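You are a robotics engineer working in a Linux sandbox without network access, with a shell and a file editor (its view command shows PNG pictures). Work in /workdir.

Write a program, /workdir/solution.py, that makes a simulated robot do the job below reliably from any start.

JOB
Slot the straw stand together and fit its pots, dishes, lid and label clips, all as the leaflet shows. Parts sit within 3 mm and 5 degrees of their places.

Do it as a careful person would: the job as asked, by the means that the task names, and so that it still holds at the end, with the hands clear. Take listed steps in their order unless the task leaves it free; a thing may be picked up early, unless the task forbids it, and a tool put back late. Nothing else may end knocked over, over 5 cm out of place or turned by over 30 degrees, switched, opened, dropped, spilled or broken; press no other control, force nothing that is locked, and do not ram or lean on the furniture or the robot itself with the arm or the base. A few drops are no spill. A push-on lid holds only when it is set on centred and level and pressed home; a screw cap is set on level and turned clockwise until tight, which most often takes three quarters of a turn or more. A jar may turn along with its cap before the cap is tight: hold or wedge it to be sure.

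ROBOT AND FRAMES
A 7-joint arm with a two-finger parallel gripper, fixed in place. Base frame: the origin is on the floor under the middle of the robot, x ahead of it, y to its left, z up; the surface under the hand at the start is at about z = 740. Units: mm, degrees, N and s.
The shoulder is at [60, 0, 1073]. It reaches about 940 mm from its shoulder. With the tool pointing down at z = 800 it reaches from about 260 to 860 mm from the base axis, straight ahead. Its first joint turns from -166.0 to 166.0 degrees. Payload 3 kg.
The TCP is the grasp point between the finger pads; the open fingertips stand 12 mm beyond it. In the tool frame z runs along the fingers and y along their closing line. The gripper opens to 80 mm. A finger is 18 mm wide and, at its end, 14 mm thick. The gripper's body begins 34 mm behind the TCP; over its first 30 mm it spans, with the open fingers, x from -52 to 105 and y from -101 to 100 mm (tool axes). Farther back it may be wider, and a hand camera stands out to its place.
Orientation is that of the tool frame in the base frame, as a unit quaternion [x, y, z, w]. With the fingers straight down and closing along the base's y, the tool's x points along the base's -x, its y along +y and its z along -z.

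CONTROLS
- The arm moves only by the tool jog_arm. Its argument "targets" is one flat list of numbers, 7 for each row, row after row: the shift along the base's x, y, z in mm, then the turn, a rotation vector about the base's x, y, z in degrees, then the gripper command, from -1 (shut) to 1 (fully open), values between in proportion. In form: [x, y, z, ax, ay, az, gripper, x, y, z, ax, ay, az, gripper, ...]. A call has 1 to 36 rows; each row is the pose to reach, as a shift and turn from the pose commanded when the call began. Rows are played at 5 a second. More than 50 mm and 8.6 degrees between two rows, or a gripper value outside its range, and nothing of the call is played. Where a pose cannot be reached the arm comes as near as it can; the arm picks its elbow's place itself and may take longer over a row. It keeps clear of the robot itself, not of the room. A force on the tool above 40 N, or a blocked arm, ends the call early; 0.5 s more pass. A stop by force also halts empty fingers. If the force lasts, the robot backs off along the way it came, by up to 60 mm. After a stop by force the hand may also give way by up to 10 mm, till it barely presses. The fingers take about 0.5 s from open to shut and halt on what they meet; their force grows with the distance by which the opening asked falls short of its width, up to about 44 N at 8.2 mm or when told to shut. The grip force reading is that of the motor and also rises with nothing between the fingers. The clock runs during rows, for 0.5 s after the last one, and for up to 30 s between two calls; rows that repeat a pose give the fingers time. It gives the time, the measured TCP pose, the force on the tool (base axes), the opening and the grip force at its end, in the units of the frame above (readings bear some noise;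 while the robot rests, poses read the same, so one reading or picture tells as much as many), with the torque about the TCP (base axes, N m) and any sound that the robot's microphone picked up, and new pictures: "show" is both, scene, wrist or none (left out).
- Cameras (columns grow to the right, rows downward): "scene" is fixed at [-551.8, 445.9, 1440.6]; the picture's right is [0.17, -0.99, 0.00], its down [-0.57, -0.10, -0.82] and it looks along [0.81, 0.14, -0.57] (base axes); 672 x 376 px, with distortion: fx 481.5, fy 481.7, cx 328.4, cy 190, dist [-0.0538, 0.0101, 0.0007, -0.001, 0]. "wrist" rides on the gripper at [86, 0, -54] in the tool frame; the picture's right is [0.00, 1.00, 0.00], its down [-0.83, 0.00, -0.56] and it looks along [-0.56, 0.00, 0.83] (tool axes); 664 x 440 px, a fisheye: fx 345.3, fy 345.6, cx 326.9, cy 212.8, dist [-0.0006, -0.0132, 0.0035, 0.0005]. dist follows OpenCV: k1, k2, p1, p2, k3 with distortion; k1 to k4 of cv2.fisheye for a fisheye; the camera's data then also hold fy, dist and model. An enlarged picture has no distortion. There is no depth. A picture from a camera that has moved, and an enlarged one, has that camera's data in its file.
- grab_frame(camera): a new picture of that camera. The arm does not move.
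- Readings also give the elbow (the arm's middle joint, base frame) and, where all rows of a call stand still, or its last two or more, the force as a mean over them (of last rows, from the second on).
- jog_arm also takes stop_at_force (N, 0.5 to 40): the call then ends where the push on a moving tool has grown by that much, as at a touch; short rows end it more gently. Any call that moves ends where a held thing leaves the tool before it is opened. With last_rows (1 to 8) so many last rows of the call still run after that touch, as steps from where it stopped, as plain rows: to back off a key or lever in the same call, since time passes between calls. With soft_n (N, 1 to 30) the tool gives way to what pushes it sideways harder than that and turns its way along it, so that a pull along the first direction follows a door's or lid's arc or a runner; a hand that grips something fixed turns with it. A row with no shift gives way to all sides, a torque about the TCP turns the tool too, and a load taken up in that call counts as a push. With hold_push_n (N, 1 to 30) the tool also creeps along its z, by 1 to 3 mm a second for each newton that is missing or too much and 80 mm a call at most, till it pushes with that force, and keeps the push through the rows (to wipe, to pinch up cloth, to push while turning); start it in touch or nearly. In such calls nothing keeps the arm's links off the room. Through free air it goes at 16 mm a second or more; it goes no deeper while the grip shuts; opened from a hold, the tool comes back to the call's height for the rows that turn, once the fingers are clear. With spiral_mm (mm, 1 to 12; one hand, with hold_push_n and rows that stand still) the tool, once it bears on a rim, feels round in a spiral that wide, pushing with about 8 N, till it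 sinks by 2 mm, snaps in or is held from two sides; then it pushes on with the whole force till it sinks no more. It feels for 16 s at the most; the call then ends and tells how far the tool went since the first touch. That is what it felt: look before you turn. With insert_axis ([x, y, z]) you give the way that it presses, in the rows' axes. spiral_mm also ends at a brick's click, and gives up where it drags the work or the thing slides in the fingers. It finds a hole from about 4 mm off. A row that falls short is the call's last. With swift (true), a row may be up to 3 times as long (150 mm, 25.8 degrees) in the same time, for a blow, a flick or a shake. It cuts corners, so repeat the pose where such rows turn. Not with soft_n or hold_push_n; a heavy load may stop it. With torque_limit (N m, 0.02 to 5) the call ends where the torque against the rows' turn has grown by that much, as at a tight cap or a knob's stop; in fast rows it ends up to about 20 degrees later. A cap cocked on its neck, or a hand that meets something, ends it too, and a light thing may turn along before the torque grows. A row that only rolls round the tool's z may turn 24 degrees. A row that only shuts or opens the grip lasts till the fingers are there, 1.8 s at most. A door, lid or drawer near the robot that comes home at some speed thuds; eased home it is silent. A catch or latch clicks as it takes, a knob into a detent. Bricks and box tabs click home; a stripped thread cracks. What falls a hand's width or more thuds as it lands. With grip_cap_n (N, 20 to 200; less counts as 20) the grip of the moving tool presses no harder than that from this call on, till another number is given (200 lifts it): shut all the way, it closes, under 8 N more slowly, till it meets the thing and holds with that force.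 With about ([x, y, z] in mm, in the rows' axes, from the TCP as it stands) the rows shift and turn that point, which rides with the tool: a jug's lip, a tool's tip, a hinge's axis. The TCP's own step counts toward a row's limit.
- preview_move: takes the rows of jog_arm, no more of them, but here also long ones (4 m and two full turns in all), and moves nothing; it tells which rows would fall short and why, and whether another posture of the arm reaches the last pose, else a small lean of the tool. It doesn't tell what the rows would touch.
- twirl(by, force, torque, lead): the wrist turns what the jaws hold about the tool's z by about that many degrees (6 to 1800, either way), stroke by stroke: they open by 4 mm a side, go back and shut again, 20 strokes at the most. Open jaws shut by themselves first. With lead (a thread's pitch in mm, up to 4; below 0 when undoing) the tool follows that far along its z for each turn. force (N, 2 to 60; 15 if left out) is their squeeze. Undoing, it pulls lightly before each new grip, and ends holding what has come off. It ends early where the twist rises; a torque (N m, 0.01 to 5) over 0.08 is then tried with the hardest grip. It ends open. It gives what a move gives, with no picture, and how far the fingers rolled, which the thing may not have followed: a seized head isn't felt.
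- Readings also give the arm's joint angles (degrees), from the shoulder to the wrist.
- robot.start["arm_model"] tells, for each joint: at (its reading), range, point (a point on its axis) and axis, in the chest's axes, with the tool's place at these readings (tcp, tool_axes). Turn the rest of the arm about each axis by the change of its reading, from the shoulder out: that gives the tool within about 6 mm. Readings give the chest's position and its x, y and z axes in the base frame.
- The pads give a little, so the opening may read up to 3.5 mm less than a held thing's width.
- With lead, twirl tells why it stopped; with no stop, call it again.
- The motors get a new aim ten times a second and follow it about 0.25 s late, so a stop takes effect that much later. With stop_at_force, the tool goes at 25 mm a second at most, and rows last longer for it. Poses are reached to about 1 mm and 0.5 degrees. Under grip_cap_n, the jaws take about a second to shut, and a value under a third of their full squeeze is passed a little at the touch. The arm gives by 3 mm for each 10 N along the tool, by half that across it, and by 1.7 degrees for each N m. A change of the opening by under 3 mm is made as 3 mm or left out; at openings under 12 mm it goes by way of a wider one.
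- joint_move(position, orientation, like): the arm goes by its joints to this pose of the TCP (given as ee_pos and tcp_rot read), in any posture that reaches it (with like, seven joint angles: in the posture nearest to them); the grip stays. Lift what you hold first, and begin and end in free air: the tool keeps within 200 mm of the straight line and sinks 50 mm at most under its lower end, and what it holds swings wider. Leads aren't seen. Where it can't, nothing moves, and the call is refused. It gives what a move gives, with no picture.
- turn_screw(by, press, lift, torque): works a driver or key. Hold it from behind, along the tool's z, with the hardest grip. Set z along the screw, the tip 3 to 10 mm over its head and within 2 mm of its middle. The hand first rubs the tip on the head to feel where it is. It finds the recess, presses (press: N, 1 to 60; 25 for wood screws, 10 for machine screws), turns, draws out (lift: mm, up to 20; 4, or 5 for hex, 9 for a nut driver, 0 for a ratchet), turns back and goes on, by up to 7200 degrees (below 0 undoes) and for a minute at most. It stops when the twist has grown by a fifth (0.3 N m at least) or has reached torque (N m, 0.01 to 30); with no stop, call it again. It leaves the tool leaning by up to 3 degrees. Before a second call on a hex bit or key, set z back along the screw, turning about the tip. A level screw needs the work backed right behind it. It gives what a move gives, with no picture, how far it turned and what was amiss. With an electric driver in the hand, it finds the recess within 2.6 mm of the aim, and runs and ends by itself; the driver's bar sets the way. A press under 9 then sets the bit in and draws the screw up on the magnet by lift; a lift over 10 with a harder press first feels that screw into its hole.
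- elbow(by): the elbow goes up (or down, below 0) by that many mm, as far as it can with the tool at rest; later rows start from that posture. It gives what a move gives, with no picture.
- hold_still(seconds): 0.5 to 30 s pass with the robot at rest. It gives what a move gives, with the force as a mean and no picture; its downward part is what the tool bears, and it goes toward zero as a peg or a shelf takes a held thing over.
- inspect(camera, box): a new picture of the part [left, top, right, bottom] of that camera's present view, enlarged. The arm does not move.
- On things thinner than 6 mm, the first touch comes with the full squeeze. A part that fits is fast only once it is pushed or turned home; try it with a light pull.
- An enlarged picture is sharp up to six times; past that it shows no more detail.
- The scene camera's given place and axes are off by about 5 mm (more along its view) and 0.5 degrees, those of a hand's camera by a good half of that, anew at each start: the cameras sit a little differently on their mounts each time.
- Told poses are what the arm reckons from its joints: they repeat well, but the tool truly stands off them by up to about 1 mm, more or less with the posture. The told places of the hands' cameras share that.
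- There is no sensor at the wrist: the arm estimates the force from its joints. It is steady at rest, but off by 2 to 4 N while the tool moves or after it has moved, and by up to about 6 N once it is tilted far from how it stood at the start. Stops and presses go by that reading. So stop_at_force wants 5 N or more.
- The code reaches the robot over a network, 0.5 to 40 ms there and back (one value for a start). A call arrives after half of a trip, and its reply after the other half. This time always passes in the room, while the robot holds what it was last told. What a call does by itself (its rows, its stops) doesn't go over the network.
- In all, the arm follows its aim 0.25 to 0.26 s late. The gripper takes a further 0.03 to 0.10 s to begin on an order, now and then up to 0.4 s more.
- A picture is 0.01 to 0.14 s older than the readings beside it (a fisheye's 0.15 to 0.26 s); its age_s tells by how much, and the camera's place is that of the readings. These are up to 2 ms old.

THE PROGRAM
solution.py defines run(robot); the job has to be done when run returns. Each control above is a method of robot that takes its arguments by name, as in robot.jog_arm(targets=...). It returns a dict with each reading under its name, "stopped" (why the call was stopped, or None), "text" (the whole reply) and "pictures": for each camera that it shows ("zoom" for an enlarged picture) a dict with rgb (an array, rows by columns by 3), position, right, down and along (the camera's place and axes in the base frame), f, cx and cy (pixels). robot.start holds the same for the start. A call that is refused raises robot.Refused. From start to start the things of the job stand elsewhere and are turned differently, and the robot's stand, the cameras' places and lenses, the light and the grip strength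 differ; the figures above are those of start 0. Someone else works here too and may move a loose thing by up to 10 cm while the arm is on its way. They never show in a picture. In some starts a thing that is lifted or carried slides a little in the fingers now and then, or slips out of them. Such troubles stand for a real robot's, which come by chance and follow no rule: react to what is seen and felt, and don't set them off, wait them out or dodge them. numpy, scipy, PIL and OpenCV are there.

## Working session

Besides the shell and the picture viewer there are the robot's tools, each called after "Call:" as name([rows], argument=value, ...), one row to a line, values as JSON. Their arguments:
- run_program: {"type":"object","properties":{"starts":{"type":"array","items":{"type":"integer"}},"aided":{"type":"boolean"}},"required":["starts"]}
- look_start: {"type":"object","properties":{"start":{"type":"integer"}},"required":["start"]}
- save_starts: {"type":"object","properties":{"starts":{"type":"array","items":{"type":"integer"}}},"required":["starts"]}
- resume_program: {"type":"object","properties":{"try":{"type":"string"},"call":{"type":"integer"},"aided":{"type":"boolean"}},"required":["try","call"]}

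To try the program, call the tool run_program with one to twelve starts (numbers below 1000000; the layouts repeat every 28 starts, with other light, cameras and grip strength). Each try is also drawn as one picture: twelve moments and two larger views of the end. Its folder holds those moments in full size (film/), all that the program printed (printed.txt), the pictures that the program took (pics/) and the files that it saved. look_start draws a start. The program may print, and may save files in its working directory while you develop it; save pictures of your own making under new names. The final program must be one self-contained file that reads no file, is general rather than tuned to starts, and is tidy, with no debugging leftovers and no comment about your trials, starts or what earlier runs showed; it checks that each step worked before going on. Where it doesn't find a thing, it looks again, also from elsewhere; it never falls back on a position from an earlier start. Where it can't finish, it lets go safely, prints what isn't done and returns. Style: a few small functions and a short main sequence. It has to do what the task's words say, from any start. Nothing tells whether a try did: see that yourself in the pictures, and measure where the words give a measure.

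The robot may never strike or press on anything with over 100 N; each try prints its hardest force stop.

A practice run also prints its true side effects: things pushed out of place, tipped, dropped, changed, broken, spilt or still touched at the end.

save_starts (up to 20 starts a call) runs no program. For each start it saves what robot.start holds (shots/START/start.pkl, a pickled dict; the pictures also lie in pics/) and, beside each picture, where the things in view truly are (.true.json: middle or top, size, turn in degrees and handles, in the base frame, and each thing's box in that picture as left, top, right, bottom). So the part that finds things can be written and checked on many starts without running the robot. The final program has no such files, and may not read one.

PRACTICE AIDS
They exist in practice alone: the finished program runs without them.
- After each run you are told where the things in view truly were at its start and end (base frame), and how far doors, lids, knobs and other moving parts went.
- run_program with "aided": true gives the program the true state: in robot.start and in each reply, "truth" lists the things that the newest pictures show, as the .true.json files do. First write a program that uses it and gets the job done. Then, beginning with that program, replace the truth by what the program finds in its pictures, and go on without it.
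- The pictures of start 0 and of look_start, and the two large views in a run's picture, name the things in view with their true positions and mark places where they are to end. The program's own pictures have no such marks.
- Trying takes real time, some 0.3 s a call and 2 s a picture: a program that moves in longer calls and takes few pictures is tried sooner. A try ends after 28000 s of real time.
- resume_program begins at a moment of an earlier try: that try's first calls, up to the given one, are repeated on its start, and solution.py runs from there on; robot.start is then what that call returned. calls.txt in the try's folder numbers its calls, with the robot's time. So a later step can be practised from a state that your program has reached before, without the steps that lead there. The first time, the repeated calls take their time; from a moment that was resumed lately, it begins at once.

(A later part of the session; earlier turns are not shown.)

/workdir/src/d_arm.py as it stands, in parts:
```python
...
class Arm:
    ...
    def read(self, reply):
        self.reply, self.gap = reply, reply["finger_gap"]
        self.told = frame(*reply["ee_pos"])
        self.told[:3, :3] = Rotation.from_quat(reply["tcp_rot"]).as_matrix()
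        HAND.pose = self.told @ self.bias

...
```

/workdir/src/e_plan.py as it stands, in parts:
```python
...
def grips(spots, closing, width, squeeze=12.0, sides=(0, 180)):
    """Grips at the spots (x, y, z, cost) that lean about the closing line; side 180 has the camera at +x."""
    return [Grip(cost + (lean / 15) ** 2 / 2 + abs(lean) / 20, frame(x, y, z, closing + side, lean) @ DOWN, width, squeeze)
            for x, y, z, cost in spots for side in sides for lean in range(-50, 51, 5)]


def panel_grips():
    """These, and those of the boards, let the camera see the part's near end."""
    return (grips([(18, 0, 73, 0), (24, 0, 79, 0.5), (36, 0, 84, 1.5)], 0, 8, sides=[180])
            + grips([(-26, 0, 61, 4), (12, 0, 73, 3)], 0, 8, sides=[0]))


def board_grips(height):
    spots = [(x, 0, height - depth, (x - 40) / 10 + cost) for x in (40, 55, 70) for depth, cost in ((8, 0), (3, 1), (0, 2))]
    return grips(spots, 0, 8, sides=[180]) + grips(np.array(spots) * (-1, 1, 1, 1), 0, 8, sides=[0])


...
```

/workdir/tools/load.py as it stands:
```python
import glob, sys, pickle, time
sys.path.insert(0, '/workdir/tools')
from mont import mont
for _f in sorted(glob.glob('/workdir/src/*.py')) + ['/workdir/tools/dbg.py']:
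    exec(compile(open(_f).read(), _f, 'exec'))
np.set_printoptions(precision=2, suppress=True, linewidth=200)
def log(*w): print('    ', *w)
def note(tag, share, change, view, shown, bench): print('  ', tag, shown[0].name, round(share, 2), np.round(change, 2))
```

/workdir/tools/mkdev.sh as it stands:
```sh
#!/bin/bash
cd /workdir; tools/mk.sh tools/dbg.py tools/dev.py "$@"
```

```bash
cd /workdir && ls runs tools && cat tools/lg.sh tools/rp.py tools/ev.py tools/dbg.py | head -150; ls runs/016_start28 | head -30
```

```text
runs:
002_start0
003_start0
004_start0
005_start0
006_start0
007_start0
007_start1
007_start14
007_start16
007_start18
007_start2
007_start7
007_start9
008_start0
009_start7
010_start3
011_start3
012_start1
012_start3
012_start7
012_start9
013_start1
013_start10
013_start15
013_start3
013_start7
013_start9
014_start29
014_start31
014_start35
014_start43
015_start35
016_start28
016_start30
016_start32
016_start33
016_start34
016_start36
016_start39
016_start40
016_start41
016_start63

tools:
dbg.py
dev.py
devlib.py
e1.py
e2.py
e3.py
e4.py
e5.py
e5.sh
e6.py
e7.py
e8.py
ev.py
fk.py
layouts.py
lg.sh
load.py
mk.sh
mkdev.sh
mont.py
rect.py
rp.py
t1.py
t10.py
t11.py
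t2.py
t3.py
t4.py
t5.py
t6.py
t7.py
t8.py
t9.py
tr.py
v1.py
v2.py
x1.py
x2.py
x3.py
#!/bin/bash
# compact log: only unusual lines
python3 - "$@" <<'P'
import sys,re,glob
for d in sys.argv[1:]:
  for f in sorted(glob.glob(f'/workdir/runs/{d}/printed.txt')):
    print('-----',f.split('/')[-2]); head=''
    for l in open(f):
        l=l.rstrip()
        if not l.strip(): continue
        nums=[float(x) for x in re.findall(r'-?\d+\.?\d*(?:e-?\d+)?',l[l.find('['):l.find(']')])] if '[' in l else []
        m=re.search(r' (\d\.\d+) \[',l); share=float(m.group(1)) if m else 1
        big=max(map(abs,nums),default=0)
        if l.strip().startswith('=='):
            head=l
            if 'stopover' not in l: continue
            head=''
        elif 'TRUTH leaflet' in l or 'gripped' in l or 'arrange' in l: continue
        elif ' refresh ' in l and share>0.6 and big<6: continue
        elif ' search ' in l and 'leaflet' not in l and nums[0]>0.45 and head=='': continue
        elif ' search leaflet' in l and nums[0]>0.3: continue
        elif re.search(r'\d (measured|in hand|stand|checked) ',l) and share>0.68 and big<(1.6 if 'stand' not in l else 4.6): continue
        elif 'calibrated' in l and share>.8: continue
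        elif ('lowered' in l or 'pressed' in l or 'set down' in l) and (abs(nums[2])<1.5 or 'medium' in head and abs(nums[2]-26)<1.5): continue
        if head.strip(): print(re.sub(' +',' ',head)[:130]); head=' '
        print(re.sub(' +',' ',l)[:170])
P
exec(open('/workdir/tools/load.py').read()); exec(open('/workdir/tools/layouts.py').read())
class R: pass
_B={}
def bench_for(s):
    if s not in _B:
        r=R(); r.start=pickle.load(open(f'/workdir/shots/{s%28 if s%28<20 else 0}/start.pkl','rb')); _B[s]=Bench(r)
    return _B[s]
_S={}
def states(run):
    d=glob.glob(f'/workdir/runs/{run}')[0]
    if d not in _S: _S[d]=pickle.load(open(d+'/states.pkl','rb'))
    return d,_S[d]
def view_of(run,n):
    d,S=states(run); st=S[n]; pic=dict(st['picture']); pic['rgb']=cv2.imread(sorted(glob.glob(d+'/pics/*.png'),key=lambda f:int(f.split('/')[-1].split('_')[0]))[n+1])[...,::-1]
    v=View(pic,st['gap']); v.number=n; return v
def replay(run,n):
    d,S=states(run); st=S[n]; b=bench_for(0)
    every=[b.base,b.leaflet]+b.rests+b.parts; b.things=[]
    for t,(pose,par,known) in zip(every,st['things']):
        t.pose=pose; t.parent=HAND if par=='hand' else None if par is None else every[par]
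        if known: b.things.append(t)
    CAMERA.pose,View.cast,HAND.pose=st['camera'],st['cast'],st['hand']
    return b,view_of(run,n)
exec(open('/workdir/tools/rp.py').read())
import re
INV={v:k for k,v in NAMES.items()}
def ops(run):
    d,S=states(run); out=[]
    for l in open(d+'/printed.txt'):
        m=re.match(r' +(\d+) (measured|in hand|stand|checked) ([a-z ]+) (\d\.\d+) ',l)
        if m and int(m[1]) in S: out.append((int(m[1]),m[2],m[3],float(m[4])))
    return out
def truth_err(run,n,t):
    c=middle_of(t); W=t.world()
    L=[x for x in states(run)[1][n]['truth'] or [] if x['name']==INV[t.name]]
    if not L: return np.full(5,np.nan)
    x=min(L,key=lambda x:norm(x['centre']-c))
    e=(c-x['centre'])@W[:3,:3]
    return np.r_[e,(heading(W[:,0])-x['yaw']-90*(t.name=='panel')+90)%180-90,np.degrees(np.arccos(min(W[2,2],1)))-x['tilt']]
def target(b,op,name):
    if op=='stand': return b.base
    if op=='in hand': return [p for p in b.parts if p.parent is HAND][0]
    return min((p for p in b.parts if p.name==name),key=lambda p:norm((middle_of(p)-HAND.pose[:3,3])[:2]) if op=='measured' else -b.parts.index(p)*(p.parent is b.base))


def draw(view, shown, things, up=1):
    im = np.clip(view.rgb * (235 / np.percentile(view.rgb, 99.5)), 0, 255).astype(np.uint8)[..., ::-1].copy()
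    if up != 1: im = cv2.resize(im, None, fx=up, fy=up, interpolation=cv2.INTER_CUBIC)
    for t in shown:
        E = visible_edges(view, t, things)
        if not len(E): continue
        m = Trace(view, t, E, 8)
        ok = ((m.strength > 0.05) * (abs(m.offsets) < 3 * np.hypot(0.15 * m.scale, 0.4)[:, None])).any(1)
        for q, o, l in zip(m.pixels, ok, m.outline):
            cv2.circle(im, tuple(int(round(16 * ((v + .5) * up - .5))) for v in q), 22 if l else 12, (255, 0, 0) if o else (0, 0, 255), -1, cv2.LINE_AA, 4)
    return im
calls.txt
d010_calibrated.jpg
d014_measured.jpg
d015_in.jpg
d015_stand.jpg
d020_measured.jpg
d022_measured.jpg
d024_measured.jpg
d026_measured.jpg
d028_measured.jpg
film
film.png
pics
printed.txt
solution.py
states.pkl
```

View /workdir/start0/pics/000_scene.png

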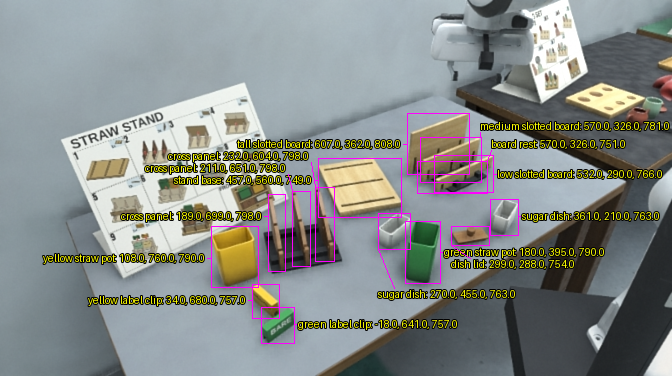

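```bash
cd /workdir && tools/lg.sh 016_start28 016_start36 016_start40 016_start33 016_start32 | cut -c1-200
```

```text
----- 016_start28
 == panel plan_next 0.0 8 0.0 [18. 0. 73.] 0 [722. 78. 821. 126. 0. 0.] [677. 53. 821. 61. 0. -0.]
 EVENT call 56 t=130 stopped in row 3: the held thing left the tool; the commanded pose is now the measured one [] [465.4, 540.0, 908.7] gap 0.0
panel: stopped in row 3: the held thing left the tool; the commanded pose is now the measured one
 TRUTH panel off [ -20. -29. -127.] at [419.0, 575.0, 762.0] yaw 119.0 tilt 90 believed 5 pic 16
 search panel [0.05 0.04 0.04 0.04] [746. 55. 807.] 76
 refresh panel 0.36 [-0.17 1.42 -2.08]
 search panel [0.04 0.04 0.03 0.03] [728. 59. 740.] -71
 refreshed panel [0. 0. 0.]
 == panel plan_next 0.0 8 0.0 [18. 0. 73.] 0 [675. 53. 908. 61. -0. -5.] [677. 53. 821. 61. 0. 0.]
 20 measured panel 0.55 [ 0.41 -2.93 0.08 0. 0.01 -1.84] t=174
panel: the fingers missed it
 refresh panel 0.33 [ 0.73 -0.21 -0.49]
 search panel [0.04 0.03 0.03 0.03] [728. 59. 740.] -70
 refreshed panel [0. 0. 0.]
 == panel plan_next 0.0 8 0.0 [18. 0. 73.] 0 [673. 53. 908. 59. -0. -5.] [677. 53. 821. 61. 0. 0.]
 22 measured panel 0.66 [-16.69 2.89 -0.09 -0.01 -0. 5.87] t=187
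panel: the fingers missed it
 refresh panel 0.39 [-0.69 -0.56 -0.84]
 search panel [0.04 0.04 0.03 0.03] [727. 59. 740.] -71
 refreshed panel [ 0. 0. -0.]
 == panel plan_next 0.0 8 0.0 [18. 0. 73.] 0 [667. 54. 908. 64. -0. -5.] [677. 53. 821. 61. -0. 0.]
 24 measured panel 0.56 [ 0.65 0.84 0.05 0. 0. -0.98] t=200
panel: the fingers missed it
 refresh panel 0.34 [ 1.04 -3.36 -0.38]
 search panel [0.04 0.03 0.03 0.03] [727. 59. 740.] -72
 refreshed panel [ 0. 0. -0.]
 == panel plan_next 0.0 8 0.0 [18. 0. 73.] 0 [668. 54. 908. 63. -0. -5.] [677. 53. 821. 61. -0. 0.]
 26 measured panel 0.65 [ 1.63 -5.24 0.01 0. -0.01 2.6 ] t=213
panel: the fingers missed it
 refresh panel 0.38 [ 1.05 -0.13 -0.91]
 search panel [0.04 0.03 0.03 0.03] [676. 60. 740.] -177
 refreshed panel [0. 0. 0.]
 == panel plan_next 0.0 8 0.0 [18. 0. 73.] 0 [666. 54. 908. 66. -0. -5.] [677. 53. 821. 61. -0. 0.]
 28 measured panel 0.47 [ 0.01 6.7 -0.05 -0. 0. -0.98] t=226
panel: it is not where it was
Stopped: the panel could not be placed. Not fitted: panel, panel, panel, tall board, medium board, low board, green pot, yellow pot, dish, dish, lid, green clip, yellow c
real 515 s {'jog_arm': 254, 'hold_still': 42, 'grab_frame': 35, 'inspect': 24}
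----- 016_start36
 == low board plan_next 2.8 8 0.0 [40. 0. 36.] 0 [714. 14. 784. 144. 0. 0.] [606. 43. 794. 21. -0. 0.]
 EVENT call 166 t=319 stopped in row 4: the held thing left the tool; the commanded pose is now the measured one [] [753.9, 166.9, 809.1] gap 0.0
low board: stopped in row 4: the held thing left the tool; the commanded pose is now the measured one
 TRUTH low board off [ 4. 0. -25.] at [720.0, 181.0, 766.0] yaw -22.0 tilt 0 believed 0 pic 40
 search low board [0.23 0.23 0.15 0.14] [683. 15. 748.] 104
 == low board plan_next 2.8 8 0.0 [40. 0. 36.] 0 [716. 13. 809. 145. 0. -0.] [606. 43. 794. 21. 0. 0.]
 44 measured low board 0.63 [-0.02 0.45 0.01 -0. -0. 0.06] t=368
low board: the fingers missed it
 == low board plan_next 2.8 8 0.0 [40. 0. 36.] 0 [716. 13. 809. 145. 0. -0.] [607. 43. 794. 21. 0. 0.]
 46 measured low board 0.57 [-1.94 -0.05 0.01 0. -0. 0.08] t=382
low board: the fingers missed it
 == low board plan_next 2.8 8 0.0 [40. 0. 36.] 0 [716. 13. 809. 145. 0. -0.] [606. 43. 794. 21. 0. 0.]
 48 measured low board 0.61 [-0.27 0.78 0.01 -0. -0. -0.06] t=395
low board: the fingers missed it
 == low board plan_next 2.8 8 0.0 [-40. 0. 36.] 0 [651. 17. 809. -39. -0. 0.] [607. 43. 794. 21. 0. 0.]
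 50 measured low board 0.54 [ 0.67 -1.03 0. 0. -0. -0.15] t=414
low board: it is not where it was
 search low board [0.24 0.23 0.16 0.16] [683. 15. 748.] 104
 == low board plan_next 2.8 8 0.0 [-40. 0. 36.] 0 [651. 17. 809. -39. -0. 0.] [607. 43. 794. 21. 0. 0.]
 62 measured low board 0.53 [ 0.59 -0.78 -0. 0. -0. -0.05] t=497
low board: it is not where it was
Stopped: the low board could not be placed. Not fitted: low board, green pot, yellow pot, dish, dish, lid, green clip, yellow clip
real 1079 s {'jog_arm': 672, 'hold_still': 99, 'grab_frame': 59, 'inspect': 54}
----- 016_start40
 == panel plan_next 0.0 8 0.0 [18. 0. 73.] 0 [511. 41. 821. 186. 0. 0.] [567. 15. 821. 133. -0. 0.]
 EVENT call 93 t=192 stopped in row 4: the held thing left the tool; the commanded pose is now the measured one [] [443.3, 337.8, 943.5] gap 0.0
panel: stopped in row 4: the held thing left the tool; the commanded pose is now the measured one
 TRUTH panel off [ 1. -0. -122.] at [432.0, 325.0, 798.0] yaw -42.0 tilt 0 believed 0 pic 25
 search panel [0.12 0.11 0.1 0.1 ] [493. 42. 748.] 17
 refresh panel 0.29 [-1.06 1.65 -0.32]
 search panel [0.04 0.03 0.03 0.03] [500. 41. 740.] -158
 refreshed panel [0. 0. 0.]
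 == panel plan_next 0.0 8 0.0 [18. 0. 73.] 0 [511. 41. 943. 186. 0. 0.] [568. 15. 821. 132. -0. -0.]
 29 measured panel 0.33 [-38.25 -36.97 0.06 0.02 0. -2.71] t=234
panel: it is not where it was
 search panel [0.15 0.11 0.09 0.09] [494. 41. 748.] 21
 refresh panel 0.21 [ 1.55 1.02 -1.88]
 search panel [0.04 0.04 0.04 0.03] [500. 41. 740.] -158
 refreshed panel [0. 0. 0.]
 refresh green pot 0.58 [ 0.17 0.3 -0.32]
 == panel plan_next 0.0 8 0.0 [18. 0. 73.] 0 [511. 41. 943. 186. 0. 0.] [568. 15. 821. 132. 0. -0.]
 34 measured panel 0.39 [-31.14 -32.62 -0.29 0.02 -0.04 -0.78] t=280
panel: it is not where it was
 search panel [0.18 0.16 0.13 0.12] [853. -25. 816.] -59
 refresh panel 0.3 [-0.7 1.65 -0.33]
 search panel [0.04 0.04 0.03 0.03] [481. 41. 740.] 18
 refreshed panel [0. 0. 0.]
 == panel plan_next 0.0 8 0.0 [18. 0. 73.] 0 [511. 41. 943. 186. 0. 0.] [568. 15. 821. 132. 0. -0.]
 46 measured panel 0.32 [-30.36 -32.29 0.19 0.02 0.01 -1.1 ] t=353
panel: it is not where it was
 search panel [0.19 0.16 0.14 0.12] [852. -25. 816.] -56
 refresh panel 0.33 [-0.57 1.34 0.05]
 search panel [0.04 0.04 0.03 0.03] [489. 40. 740.] 14
 refreshed panel [0. 0. 0.]
 == panel plan_next 0.0 8 0.0 [18. 0. 73.] 0 [511. 41. 943. 186. 0. 0.] [568. 15. 821. 132. 0. -0.]
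 58 measured panel 0.37 [-42.81 -29.37 0.43 -0.01 0.01 -9.92] t=422
panel: it is not where it was
 search panel [0.36 0.33 0.31 0.3 ] [789. -25. 816.] 108
panel: the hand can't get at it
Stopped: the panel could not be placed. Not fitted: panel, tall board, medium board, low board, green pot, yellow pot, dish, dish, lid, green clip, yellow clip
real 887 s {'jog_arm': 509, 'hold_still': 100, 'grab_frame': 86, 'inspect': 34}
----- 016_start33
 search panel rest [0.44 0.31 0.31 0.25] [616. 74. 740.] -9
 search green clip [0.45 0.41 0.29 0.27] [469. 73. 740.] 120
 == panel plan_next 0.0 8 0.0 [18. 0. 73.] 0 [654. 77. 821. 150. 0. 0.] [588. 52. 821. 172. 0. -0.]
 15 in hand panel 0.95 [-1.97 -0.06 -0.09 -0.09 -0.65 -0.16] t=114
 == panel plan_next 0.0 8 0.0 [18. 0. 73.] 0 [630. 73. 821. 154. 0. 0.] [605. 59. 821. 164. 0. 0.]
 refresh green pot 0.58 [ 0.11 -0.43 -0.56]
 == panel plan_next 2.4 8 -10.0 [36. 0. 84.] 0 [624. 68. 832. 159. 0. -10.] [598. 43. 832. 180. 0. -10.]
 25 in hand panel 0.95 [-5.2 0.02 -0.69 -0.15 -2.32 0.39] t=184
 TRUTH panel held off [ 2. 0. -2.] at [470.0, 386.0, 818.0] yaw -46.0 tilt 7 believed 4 pic 26
 lowered [-4.41 -3.41 7.67 1.65 -1.81 -0.18] F [-1.5, -1.9, 2.6] gap 7.9 j [45, 29, -2, 114, 1, 42, -181] stopped in row 14:
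 == tall board plan_next 0.0 8 0.0 [ 40. 0. 112.] 0 [661. 25. 860. 135. 0. 0.] [617. 47. 869. 86. -0. -0.]
 EVENT call 119 t=223 stopped in row 3: the held thing left the tool; the commanded pose is now the measured one [] [659.7, 276.2, 970.5] gap 0.0
tall board: stopped in row 3: the held thing left the tool; the commanded pose is now the measured one
 TRUTH tall board off [ 7. 0. -111.] at [628.0, 289.0, 808.0] yaw -20.0 tilt 0 believed 0 pic 31
 search tall board [0.42 0.42 0.25 0.25] [638. 27. 748.] 103
 == tall board plan_next 0.0 8 0.0 [ 40. 0. 112.] 0 [611. 30. 860. -50. 0. -0.] [617. 47. 869. 86. -0. -0.]
 35 measured tall board 0.98 [-0.39 1.64 0.04 -0. 0. 0.01] t=280
 lowered [ 0.6 0.15 59.48 0.28 0.29 -0.25] F [0.5, -2.8, 1.4] gap 7.9 j [60, 22, -13, 111, 8, 47, -91] stopped in row 14:
 == medium board plan_next 7.0 8 0.0 [40. 0. 63.] 26 [626. 21. 811. 138. 0. 0.] [556. 48. 820. 85. 0. 0.]
 lowered [ 0.5 0.64 31.29 -0.17 0.22 0.04] F [-1.9, 0.7, -0.4] gap 7.3 j [62, 22, -14, 125, 10, 34, -93] stopped in row 15:
 lowered [ 0.02 0.18 31.2 0.28 -0.46 0.17] F [0.1, -0.1, 0.7] gap 7.3 j [61, 22, -13, 126, 10, 32, -92] stopped in row 17:
 lowered [ 0.81 -0.2 25.74 0.03 0.2 0.19] F [-0.6, 0.3, 1.9] gap 7.3 j [60, 23, -12, 126, 9, 32, -92]
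 == low board plan_next 2.8 8 0.0 [40. 0. 36.] 0 [592. 18. 784. 142. 0. 0.] [510. 48. 793. 85. -0. 0.]
 refresh green pot 0.57 [ 0.29 1.31 -0.16]
 == yellow pot plan_next 0.7 40 0.0 [ 0. 0. 99.] 0 [514. 82. 839. -64. -0. -0.] [587. 47. 857. -4. -0. -0.]
 refresh board rest 0.6 [-2.79 2.35 0. ]
 == dish plan_next 4.7 40 -20.0 [ 0. 0. 48.] 0 [440. 7. 788. -35. -0. -20.] [546. 57. 805. -13. -0. -20.]
 63 measured dish 0.98 [ 1.71 -0.64 -0.47 -0. -0.01 -0.3 ] t=483
 == lid plan_next 1.5 17.4 0.0 [ 0. 0. 28.] 0 [431. 63. 768. -63. 0. -0.] [546. 57. 823. -13. -0. -0.]
 73 measured lid 0.96 [ 0.68 0.76 -0.01 -0. -0. 1.63] t=571
 == green clip plan_next 0.0 14.6 0.0 [ 0. 0. 28.] 0 [469. 73. 768. 102. -0. 0.] [629. 55. 894. 78. -0. 0.]
 lowered [ 0.46 -0.28 1.65 0.3 -0.22 0.3 ] F [0.0, -0.8, 1.8] gap 14.9 j [86, 31, -34, 109, 25, 46, -96] stopped in row 12:
 == yellow clip plan_next 0.0 14.6 0.0 [ 0. 0. 28.] 0 [666. 94. 768. -1. -0. -0.] [618. 47. 894. -94. 0. -0.]
real 1492 s {'jog_arm': 998, 'hold_still': 151, 'grab_frame': 48, 'inspect': 112}
----- 016_start32
 == panel plan_next 0.0 8 0.0 [18. 0. 73.] 0 [703. 70. 821. 157. 0. 0.] [669. 43. 821. 135. -0. 0.]
 TRUTH panel held off [ -0. 1. -15.] at [534.0, 452.0, 933.0] yaw -92.0 tilt 4 believed 4 pic 15
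 TRUTH panel held off [ 0. -1. -16.] at [535.0, 453.0, 804.0] yaw -92.0 tilt 3 believed 4 pic 16
 16 in hand panel 0.91 [ 0.21 0.02 16.06 -0.17 -0.55 -0.11] t=121
 == medium board plan_next 7.0 8 0.0 [40. 0. 63.] 26 [761. 18. 811. 101. 0. 0.] [620. 42. 821. 46. 0. 0.]
 TRUTH medium board held off [ 2. -0. -4.] at [522.0, 452.0, 932.0] yaw -92.0 tilt 4 believed 0 pic 36
 36 in hand medium board 1.00 [ 4.44 -0.22 4.98 0.05 4.86 0.2 ] t=279
 lowered [-0.53 0.14 26.07 0.22 -0.08 -0.23] F [-1.7, -0.4, -1.3] gap 7.3 j [47, 29, -5, 115, 12, 33, -55]
 == dish plan_next 4.7 40 -20.0 [ 0. 0. 48.] 0 [619. 7. 788. -61. -0. -20.] [665. 48. 806. -51. -0. -20.]
 55 measured dish 1.00 [ 1.65 -1.15 -0.1 -0. -0. 0.11] t=417
 refresh panel rest 0.55 [0.31 0.33 0.21]
 search panel rest [0.51 0.49 0.39 0.36] [667. 66. 740.] -185
 refreshed panel rest [0. 0. 0.]
 == lid plan_next 1.5 17.4 0.0 [ 0. 0. 28.] 0 [585. 17. 768. 63. 0. 0.] [666. 48. 824. -51. -0. -0.]
 67 in hand lid 0.93 [ 0.3 -0.06 0.33 1.16 0.82 -2.06] t=510
 69 checked lid 0.86 [-1.02 0.91 -0.8 -1.97 0.06 1.35] t=526
 == yellow clip plan_next 0.0 14.6 0.0 [ 0. 0. 28.] 0 [448. 59. 768. 50. 0. 0.] [665. 38. 894. 50. 0. 0.]
real 1308 s {'jog_arm': 891, 'hold_still': 137, 'grab_frame': 36, 'inspect': 103}
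```

```bash
cd /workdir && cat runs/016_start28/calls.txt | cut -c1-220 | sed -n 25,60p; grep -h -i "left the tool\|EVENT" runs/01[0-6]*/printed.txt | grep -v "click\|thud" | cut -c1-200 | head -40
```

```text
25 49.8 s hold_still
26 49.8 s inspect
27 51.5 s jog_arm
28 52.5 s hold_still
29 52.6 s inspect
30 57.5 s jog_arm
31 58.4 s jog_arm
32 59.5 s hold_still
33 59.5 s inspect
34 64.4 s jog_arm
35 65.2 s jog_arm
36 66.2 s hold_still
37 66.2 s inspect
38 71.2 s jog_arm
39 71.9 s jog_arm
40 72.9 s hold_still
41 72.9 s inspect
42 107.8 s jog_arm
43 112.3 s jog_arm
44 113.3 s hold_still
45 113.4 s grab_frame
46 115.1 s jog_arm
47 116.1 s hold_still
48 116.1 s inspect
49 118.5 s jog_arm
50 119.9 s jog_arm
51 121.2 s jog_arm
52 126.1 s jog_arm
53 127.2 s jog_arm
54 128.2 s hold_still
55 128.3 s inspect
56 129.6 s jog_arm
57 131.7 s jog_arm
58 135.4 s jog_arm
59 136.4 s hold_still
60 136.4 s grab_frame
   EVENT call 169 t=308 stopped in row 15: the force on the tool passed its limit at 40 N (the readings are from after the stop); the commanded pose is now the measured one [] [537.8, 366.4, 794.2] ga
   EVENT call 252 t=476 stopped in row 7: the arm was blocked; the commanded pose is now the measured one [] [815.1, 445.7, 792.7] gap 14.6
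   EVENT call 56 t=130 stopped in row 3: the held thing left the tool; the commanded pose is now the measured one [] [465.4, 540.0, 908.7] gap 0.0
panel: stopped in row 3: the held thing left the tool; the commanded pose is now the measured one
   EVENT call 119 t=223 stopped in row 3: the held thing left the tool; the commanded pose is now the measured one [] [659.7, 276.2, 970.5] gap 0.0
tall board: stopped in row 3: the held thing left the tool; the commanded pose is now the measured one
   EVENT call 166 t=319 stopped in row 4: the held thing left the tool; the commanded pose is now the measured one [] [753.9, 166.9, 809.1] gap 0.0
low board: stopped in row 4: the held thing left the tool; the commanded pose is now the measured one
   EVENT call 93 t=192 stopped in row 4: the held thing left the tool; the commanded pose is now the measured one [] [443.3, 337.8, 943.5] gap 0.0
panel: stopped in row 4: the held thing left the tool; the commanded pose is now the measured one
```

```bash
cd /workdir && python3 - <<'P'
import re
s=open('src/e_plan.py').read()
s=s.replace("""    return (grips([(18, 0, 73, 0), (24, 0, 79, 0.5), (36, 0, 84, 1.5)], 0, 8, sides=[180])
            + grips([(-26, 0, 61, 4), (12, 0, 73, 3)], 0, 8, sides=[0]))""","""    return (grips([(18, 0, 66, 0), (18, 0, 73, 1.5), (24, 0, 79, 2), (36, 0, 84, 3)], 0, 8, sides=[180])
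            + grips([(12, 0, 66, 3), (12, 0, 73, 4.5), (-26, 0, 61, 5.5)], 0, 8, sides=[0]))""")
s=s.replace("""    spots = [(x, 0, height - depth, (x - 40) / 10 + cost) for x in (40, 55, 70) for depth, cost in ((8, 0), (3, 1), (0, 2))]""",
"""    spots = [(x, 0, height - depth, (x - 40) / 10 + cost) for x in (40, 55, 70)
             for depth, cost in ((26, 0), (16, 1.5), (8, 3), (3, 4), (0, 5)) if depth < height / 2]""")
open('src/e_plan.py','w').write(s)
P
cat > tools/x4.py <<'P'
_install = install
def install(bench, part):
    if bench.parts.index(part) >= 6: raise SystemError('enough')
    return _install(bench, part)
P
tools/mkdev.sh tools/x4.py; sed -n 1,40p tools/t11.py
```

```text
exec(open('tools/load.py').read()); exec(open('tools/layouts.py').read())
class R: pass
def offline_bench(s):
    r=R(); r.start=pickle.load(open(f'shots/{s%28}/start.pkl','rb')); return Bench(r)
def truth_bench(s):
    b=offline_bench(s); T=layout(s); b.base.pose=T['base'][0]
    for t in b.rests: t.pose=T[t.name][0]
    for p in b.parts[6:]: p.pose=T[p.name].pop(0) if T.get(p.name) else frame(0,-600,740)
    b.things=[b.base]+b.rests+b.parts
    b.area=cv2.convexHull(outline(*[t for t in b.things if t.world()[1,3]!=-600])[:, :2].astype(np.float32))
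    return b
def show(tag,b,p,w,t0): print('  ',tag,p.name,round(w.cost,1),'w',w.grip.width,'lean',to_polar(w.grip.pose)[5].round(),to_polar(w.goal)[:2].round(),'%.0fs'%(time.time()-t0))
if __name__=='__main__':
  log=lambda *a:None
  for s in map(int,sys.argv[1:]):
    b=truth_bench(s); t0=time.time(); shift=arrange(b); print(s,None if shift is None else difference(np.eye(4),shift),'%.0fs'%(time.time()-t0))
    b.parts=[p for p in b.parts]; skip=[p for p in b.parts if p.world()[1,3]==-600]
    try:
      for p in b.parts[6:]:
        if p not in skip and shut_in(b,p):
            t0=time.time(); w=plan_stopover(b,p); p.pose=w.goal; show('EARLY',b,p,w,t0)
      for k,p in enumerate(b.parts):
        for _ in range(3 if p not in skip else 0):
            t0=time.time(); w=plan_next(b,p)
            if w.goal[2,3]>744: break
            p.pose=w.goal; p.parent=None; show('stopover',b,p,w,t0)
        if w.cost>9 and p not in skip: show('costly',b,p,w,t0)
        if k==0 and shift is not None: b.base.pose=b.base.pose@shift
        p.pose,p.parent=p.seat,b.base
    except Mishap as e: print('  FAIL',p.name,e)
```

Call:
run_program(starts=[28,33,40,32], aided=true)

```text
start 28: the program ran to its end; ended at 354 s after 181 calls; force stops 0; side effects: none; picture: runs/017_start28/film.png
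truly, at the start (base frame, mm): stand base middle [457.0, 560.0, 749.0], turned -155.0 degrees; cross panel middle [189.0, 699.0, 798.0], turned -66.0 degrees; low slotted board middle [532.0, 290.0, 766.0], turned -46.0 degrees; cross panel middle [211.0, 651.0, 798.0], turned -66.0 degrees; medium slotted board middle [570.0, 326.0, 781.0], turned -46.0 degrees; cross panel middle [232.0, 604.0, 798.0], turned -66.0 degrees; tall slotted board middle [607.0, 362.0, 808.0], turned -46.0 degrees; green straw pot middle [180.0, 395.0, 790.0], turned -9.0 degrees; sugar dish middle [361.0, 210.0, 763.0], turned 155.0 degrees; green label clip middle [-18.0, 641.0, 757.0], turned 144.0 degrees; yellow straw pot middle [108.0, 760.0, 790.0], turned 125.0 degrees; sugar dish middle [270.0, 455.0, 763.0], turned -32.0 degrees; yellow label clip middle [34.0, 680.0, 757.0], turned -126.0 degrees; dish lid middle [299.0, 288.0, 754.0], turned -68.0 degrees; panel rest middle [211.0, 651.0, 751.0], turned 24.0 degrees
truly, at the end (base frame, mm): stand base middle [459.0, 555.0, 749.0], turned -156.0 degrees; cross panel middle [459.0, 555.0, 798.0], turned -156.0 degrees; low slotted board middle [437.0, 604.0, 776.0], turned -155.0 degrees; cross panel middle [535.0, 590.0, 798.0], turned -156.0 degrees; medium slotted board middle [456.0, 563.0, 791.0], turned 25.0 degrees; cross panel middle [383.0, 520.0, 798.0], turned -156.0 degrees; tall slotted board middle [481.0, 506.0, 818.0], turned -156.0 degrees; green straw pot middle [180.0, 395.0, 790.0], turned -9.0 degrees; sugar dish middle [361.0, 210.0, 763.0], turned 155.0 degrees; green label clip middle [-18.0, 641.0, 757.0], turned 144.0 degrees; yellow straw pot middle [108.0, 760.0, 790.0], turned 125.0 degrees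; sugar dish middle [270.0, 455.0, 763.0], turned -32.0 degrees; yellow label clip middle [34.0, 680.0, 757.0], turned -126.0 degrees; dish lid middle [299.0, 288.0, 754.0], turned -68.0 degrees; panel rest middle [211.0, 652.0, 751.0], turned 24.0 degrees; leaflet middle [278.0, 930.0, 873.0], turned -39.0 degrees

start 33: the program ran to its end; ended at 319 s after 178 calls; force stops 0; side effects: none; picture: runs/017_start33/film.png
truly, at the start (base frame, mm): stand base middle [411.0, 448.0, 749.0], turned -47.0 degrees; cross panel middle [190.0, 624.0, 798.0], turned -43.0 degrees; low slotted board middle [585.0, 194.0, 766.0], turned -20.0 degrees; cross panel middle [228.0, 589.0, 798.0], turned -43.0 degrees; medium slotted board middle [603.0, 243.0, 781.0], turned -20.0 degrees; cross panel middle [266.0, 554.0, 798.0], turned -43.0 degrees; tall slotted board middle [621.0, 292.0, 808.0], turned -20.0 degrees; green straw pot middle [-24.0, 576.0, 790.0], turned 111.0 degrees; sugar dish middle [417.0, 125.0, 763.0], turned 101.0 degrees; green label clip middle [196.0, 448.0, 757.0], turned 175.0 degrees; yellow straw pot middle [131.0, 508.0, 790.0], turned 108.0 degrees; sugar dish middle [498.0, 54.0, 763.0], turned 61.0 degrees; yellow label clip middle [13.0, 665.0, 757.0], turned -87.0 degrees; dish lid middle [255.0, 386.0, 754.0], turned 91.0 degrees; panel rest middle [228.0, 589.0, 751.0], turned 47.0 degrees
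truly, at the end (base frame, mm): stand base middle [407.0, 443.0, 749.0], turned -46.0 degrees; cross panel middle [407.0, 443.0, 798.0], turned 134.0 degrees; low slotted board middle [446.0, 480.0, 776.0], turned 134.0 degrees; cross panel middle [465.0, 382.0, 798.0], turned 133.0 degrees; medium slotted board middle [412.0, 449.0, 791.0], turned -46.0 degrees; cross panel middle [349.0, 504.0, 798.0], turned 133.0 degrees; tall slotted board middle [367.0, 406.0, 818.0], turned -46.0 degrees; green straw pot middle [-24.0, 576.0, 790.0], turned 111.0 degrees; sugar dish middle [417.0, 125.0, 763.0], turned 101.0 degrees; green label clip middle [196.0, 448.0, 757.0], turned 175.0 degrees; yellow straw pot middle [131.0, 508.0, 790.0], turned 108.0 degrees; sugar dish middle [498.0, 54.0, 763.0], turned 61.0 degrees; yellow label clip middle [13.0, 665.0, 757.0], turned -87.0 degrees; dish lid middle [255.0, 386.0, 754.0], turned 91.0 degrees; panel rest middle [229.0, 589.0, 751.0], turned 47.0 degrees; board rest middle [603.0, 243.0, 751.0], turned -21.0 degrees

start 40: the program ran to its end; ended at 327 s after 174 calls; force stops 0; side effects: none; picture: runs/017_start40/film.png
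truly, at the start (base frame, mm): stand base middle [640.0, 228.0, 749.0], turned 57.0 degrees; cross panel middle [355.0, 395.0, 798.0], turned -43.0 degrees; low slotted board middle [745.0, 0.0, 766.0], turned -71.0 degrees; cross panel middle [393.0, 360.0, 798.0], turned -43.0 degrees; medium slotted board middle [794.0, 17.0, 781.0], turned -71.0 degrees; cross panel middle [431.0, 325.0, 798.0], turned -43.0 degrees; tall slotted board middle [843.0, 34.0, 808.0], turned -71.0 degrees; green straw pot middle [433.0, 178.0, 790.0], turned 168.0 degrees; sugar dish middle [618.0, -57.0, 763.0], turned -51.0 degrees; green label clip middle [471.0, 488.0, 757.0], turned -94.0 degrees; yellow straw pot middle [173.0, 405.0, 790.0], turned 134.0 degrees; sugar dish middle [702.0, -171.0, 763.0], turned 141.0 degrees; yellow label clip middle [616.0, 434.0, 757.0], turned 135.0 degrees; dish lid middle [498.0, 70.0, 754.0], turned -49.0 degrees; panel rest middle [393.0, 360.0, 751.0], turned 47.0 degrees
truly, at the end (base frame, mm): stand base middle [637.0, 230.0, 749.0], turned 57.0 degrees; cross panel middle [637.0, 230.0, 798.0], turned -123.0 degrees; low slotted board middle [592.0, 260.0, 776.0], turned -123.0 degrees; cross panel middle [683.0, 301.0, 798.0], turned -123.0 degrees; medium slotted board middle [631.0, 234.0, 791.0], turned -123.0 degrees; cross panel middle [591.0, 160.0, 798.0], turned -123.0 degrees; tall slotted board middle [683.0, 201.0, 818.0], turned 57.0 degrees; green straw pot middle [433.0, 178.0, 790.0], turned 168.0 degrees; sugar dish middle [618.0, -57.0, 763.0], turned -51.0 degrees; green label clip middle [471.0, 488.0, 757.0], turned -94.0 degrees; yellow straw pot middle [173.0, 405.0, 790.0], turned 134.0 degrees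; sugar dish middle [702.0, -171.0, 763.0], turned 141.0 degrees; yellow label clip middle [616.0, 434.0, 757.0], turned 135.0 degrees; dish lid middle [498.0, 70.0, 754.0], turned -49.0 degrees; panel rest middle [393.0, 360.0, 751.0], turned 47.0 degrees; board rest middle [794.0, 17.0, 751.0], turned -71.0 degrees

start 32: the program ran to its end; ended at 680 s after 327 calls; force stops 0; side effects: none; picture: runs/017_start32/film.png
truly, at the start (base frame, mm): stand base middle [534.0, 453.0, 749.0], turned -92.0 degrees; cross panel middle [292.0, 646.0, 798.0], turned -43.0 degrees; low slotted board middle [719.0, 241.0, 766.0], turned -61.0 degrees; cross panel middle [330.0, 610.0, 798.0], turned -43.0 degrees; medium slotted board middle [765.0, 266.0, 781.0], turned -61.0 degrees; cross panel middle [368.0, 575.0, 798.0], turned -43.0 degrees; tall slotted board middle [810.0, 291.0, 808.0], turned -61.0 degrees; green straw pot middle [187.0, 666.0, 790.0], turned -28.0 degrees; sugar dish middle [477.0, 240.0, 763.0], turned -174.0 degrees; green label clip middle [282.0, 497.0, 757.0], turned -63.0 degrees; yellow straw pot middle [380.0, 342.0, 790.0], turned -142.0 degrees; sugar dish middle [674.0, 80.0, 763.0], turned 37.0 degrees; yellow label clip middle [291.0, 384.0, 757.0], turned -72.0 degrees; dish lid middle [616.0, 177.0, 754.0], turned -9.0 degrees
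truly, at the end (base frame, mm): stand base middle [532.0, 454.0, 749.0], turned -92.0 degrees; cross panel middle [532.0, 454.0, 798.0], turned -92.0 degrees; low slotted board middle [754.0, 203.0, 766.0], turned -70.0 degrees; cross panel middle [535.0, 538.0, 798.0], turned -92.0 degrees; medium slotted board middle [524.0, 454.0, 791.0], turned -92.0 degrees; cross panel middle [528.0, 370.0, 798.0], turned -92.0 degrees; tall slotted board middle [586.0, 452.0, 818.0], turned 88.0 degrees; green straw pot middle [187.0, 666.0, 790.0], turned -28.0 degrees; sugar dish middle [477.0, 240.0, 763.0], turned -174.0 degrees; green label clip middle [282.0, 497.0, 757.0], turned -63.0 degrees; yellow straw pot middle [380.0, 342.0, 790.0], turned -142.0 degrees; sugar dish middle [674.0, 80.0, 763.0], turned 37.0 degrees; yellow label clip middle [291.0, 384.0, 757.0], turned -72.0 degrees; dish lid middle [616.0, 177.0, 754.0], turned -9.0 degrees; board rest middle [765.0, 266.0, 751.0], turned -62.0 degrees
```

```bash
cd /workdir && tools/lg.sh '017_*' | cut -c1-200 | grep -v "Traceback\|File \|\^\^\|^ *_run\|^ *persevere\|^ *return\|SystemError"
```

```text
----- 017_start28
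 == low board plan_next 5.8 8 0.0 [40. 0. 36.] 0 [564. 28. 784. 106. 0. 0.] [679. 60. 794. -36. 0. -0.]
 42 checked low board 0.91 [ 0.27 1.08 -0.59 3.35 1.04 0.55] t=354
 try: _run(Proxy(robot))
real 695 s {'jog_arm': 481, 'hold_still': 65, 'grab_frame': 20, 'inspect': 44}
----- 017_start32
 == medium board plan_next 10.0 8 0.0 [40. 0. 63.] 26 [761. 18. 811. 101. 0. 0.] [621. 42. 821. 46. 0. -0.]
 lowered [ 0.03 0.46 30.14 0.08 -0.16 0.03] F [-1.5, 0.4, 1.6] gap 7.3 j [47, 30, -6, 111, 5, 39, -50] stopped in row 18:
 lowered [-0.1 0.15 30.51 -0.05 0.07 0.03] F [-2.1, -0.3, -0.7] gap 7.3 j [46, 30, -5, 111, 5, 39, -49] stopped in row 17:
 lowered [-0.51 0.95 25.74 -0.24 0.15 -0.14] F [-0.9, 1.3, -1.7] gap 7.3 j [46, 30, -4, 111, 4, 38, -49]
 == low board plan_next 5.8 8 0.0 [40. 0. 36.] 0 [710. 17. 784. 101. 0. 0.] [589. 45. 794. 43. -0. 0.]
 EVENT call 172 t=325 stopped in row 5: the held thing left the tool; the commanded pose is now the measured one [] [737.9, 206.0, 937.6] gap 0.0
low board: stopped in row 5: the held thing left the tool; the commanded pose is now the measured one
 TRUTH low board off [ 50. 12. -154.] at [754.0, 203.0, 766.0] yaw -70.0 tilt 90 believed 0 pic 42
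 search low board [0.23 0.22 0.17 0.16] [715. 12. 842.] 58
 refresh low board 0.29 [ 2.09 -1.31 -0.72]
 search low board [0.05 0.05 0.04 0.04] [713. 13. 740.] 59
 refreshed low board [0. 0. 0.]
 == low board plan_next 5.8 8 0.0 [40. 0. 36.] 0 [710. 17. 938. 101. 0. 0.] [589. 45. 794. 43. -0. 0.]
 46 measured low board 0.41 [ 3.58 4.21 0.01 0. -0. 2.2 ] t=376
low board: it is not where it was
 search low board [0.21 0.21 0.17 0.16] [712. 14. 842.] 60
 refresh low board 0.31 [ 1.88 -0.02 0.38]
 search low board [0.05 0.04 0.04 0.04] [712. 14. 740.] 60
 refreshed low board [0. 0. 0.]
 == low board plan_next 5.8 8 0.0 [40. 0. 36.] 0 [710. 17. 938. 101. 0. 0.] [591. 45. 794. 43. -0. 0.]
 51 measured low board 0.43 [ 6.19 -1.48 -0.01 0. -0. 1.6 ] t=426
low board: it is not where it was
 search low board [0.17 0.16 0.16 0.14] [712. 14. 842.] 58
 refresh low board 0.26 [ 2.6 -1.83 -0.54]
 search low board [0.05 0.05 0.04 0.04] [712. 14. 740.] 58
 refreshed low board [0. 0. 0.]
 == low board plan_next 5.8 8 0.0 [40. 0. 36.] 0 [710. 17. 938. 101. 0. 0.] [591. 45. 794. 43. -0. 0.]
 63 measured low board 0.36 [ 6.46 -5.71 -0.05 -0.01 -0.02 0.68] t=510
low board: it is not where it was
 search low board [0.19 0.18 0.17 0.17] [562. 92. 740.] -97
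 refresh low board 0.36 [ 2.51 -0.73 0.45]
 search low board [0.05 0.05 0.04 0.04] [709. 17. 740.] 59
 refreshed low board [0. 0. 0.]
 == low board plan_next 5.8 8 0.0 [40. 0. 36.] 0 [710. 17. 938. 101. 0. 0.] [591. 45. 794. 43. -0. -0.]
 75 measured low board 0.42 [-1.46 8.92 0.01 0. -0.01 0.29] t=594
low board: it is not where it was
 search low board [0.17 0.17 0.14 0.14] [712. 14. 842.] 59
 refresh low board 0.26 [ 2.47 -0.29 0.01]
 search low board [0.05 0.04 0.04 0.04] [712. 14. 740.] 59
 refreshed low board [0. 0. 0.]
 == low board plan_next 5.8 8 0.0 [40. 0. 36.] 0 [710. 17. 938. 101. 0. 0.] [591. 45. 794. 43. -0. -0.]
 87 measured low board 0.44 [ 7.8 -6.62 0.02 -0.01 0.01 1.66] t=678
low board: it is not where it was
Stopped: the low board could not be placed. Not fitted: low board, green pot, yellow pot, dish, dish, lid, green clip, yellow clip
real 1289 s {'jog_arm': 828, 'hold_still': 132, 'grab_frame': 83, 'inspect': 49}
----- 017_start33
 search panel rest [0.44 0.31 0.3 0.25] [616. 74. 740.] -9
 search green clip [0.44 0.4 0.19 0.19] [470. 73. 740.] 120
 == panel plan_next 2.3 8 -5.0 [24. 0. 79.] 0 [635. 73. 827. 154. -0. -5.] [536. 43. 827. -0. 0. -5.]
 20 in hand panel 1.00 [-2.34 0.76 1.27 0.24 0.06 0.34] t=156
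 == panel plan_next 0.3 8 5.0 [18. 0. 66.] 0 [608. 69. 814. 158. -0. 5.] [566. 61. 814. -18. 0. 5.]
 lowered [-1.94 -1.63 -1.58 -0.13 -0.06 0.39] F [-1.4, 0.1, 2.9] gap 7.9 j [68, 28, -7, 120, 8, 36, 11] stopped in row 18:
 == low board plan_next 5.8 8 0.0 [-40. 0. 36.] 0 [530. 23. 784. -44. 0. -0.] [613. 47. 794. 86. 0. 0.]
 try: _run(Proxy(robot))
real 666 s {'jog_arm': 444, 'hold_still': 73, 'grab_frame': 21, 'inspect': 48}
----- 017_start40
 == low board plan_next 5.8 8 0.0 [40. 0. 36.] 0 [700. -3. 784. 113. 0. 0.] [558. 24. 794. 33. -0. 0.]
 41 in hand low board 0.99 [ 3.02 0.1 2.85 -0.21 4.22 0.04] t=313
 try: _run(Proxy(robot))
real 630 s {'jog_arm': 429, 'hold_still': 68, 'grab_frame': 20, 'inspect': 46}
```

```bash
cd /workdir && ls runs/017_start32/pics | sed -n 42,50p; cat tools/mont.py; cat tools/load.py
```

```text
084_zoom.png
092_zoom.json
092_zoom.png
095_zoom.json
095_zoom.png
104_zoom.json
104_zoom.png
109_wrist.json
109_wrist.png
import sys, cv2, numpy as np
def mont(files, cols, out, scale=1):
    ims=[cv2.imread(f) if isinstance(f,str) else f for f in files]
    h=max(i.shape[0] for i in ims); w=max(i.shape[1] for i in ims)
    rows=(len(ims)+cols-1)//cols
    M=np.zeros((rows*h,cols*w,3),np.uint8)
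    for k,i in enumerate(ims):
        M[k//cols*h:k//cols*h+i.shape[0],k%cols*w:k%cols*w+i.shape[1]]=i
    if scale!=1: M=cv2.resize(M,None,fx=scale,fy=scale,interpolation=cv2.INTER_AREA if scale<1 else cv2.INTER_CUBIC)
    cv2.imwrite(out,M)
if __name__=='__main__':
    mont(sys.argv[3:],int(sys.argv[2]),sys.argv[1])
import glob, sys, pickle, time
sys.path.insert(0, '/workdir/tools')
from mont import mont
for _f in sorted(glob.glob('/workdir/src/*.py')) + ['/workdir/tools/dbg.py']:
    exec(compile(open(_f).read(), _f, 'exec'))
np.set_printoptions(precision=2, suppress=True, linewidth=200)
def log(*w): print('    ', *w)
def note(tag, share, change, view, shown, bench): print('  ', tag, shown[0].name, round(share, 2), np.round(change, 2))
```

```bash
cd /workdir && f=$(ls runs/017_start32/pics/*.png | sed -n 43,46p) && echo $f && python3 tools/mont.py /tmp/m.png 2 $f
```

```text
runs/017_start32/pics/197_zoom.png runs/017_start32/pics/207_wrist.png runs/017_start32/pics/210_wrist.png runs/017_start32/pics/213_wrist.png
```

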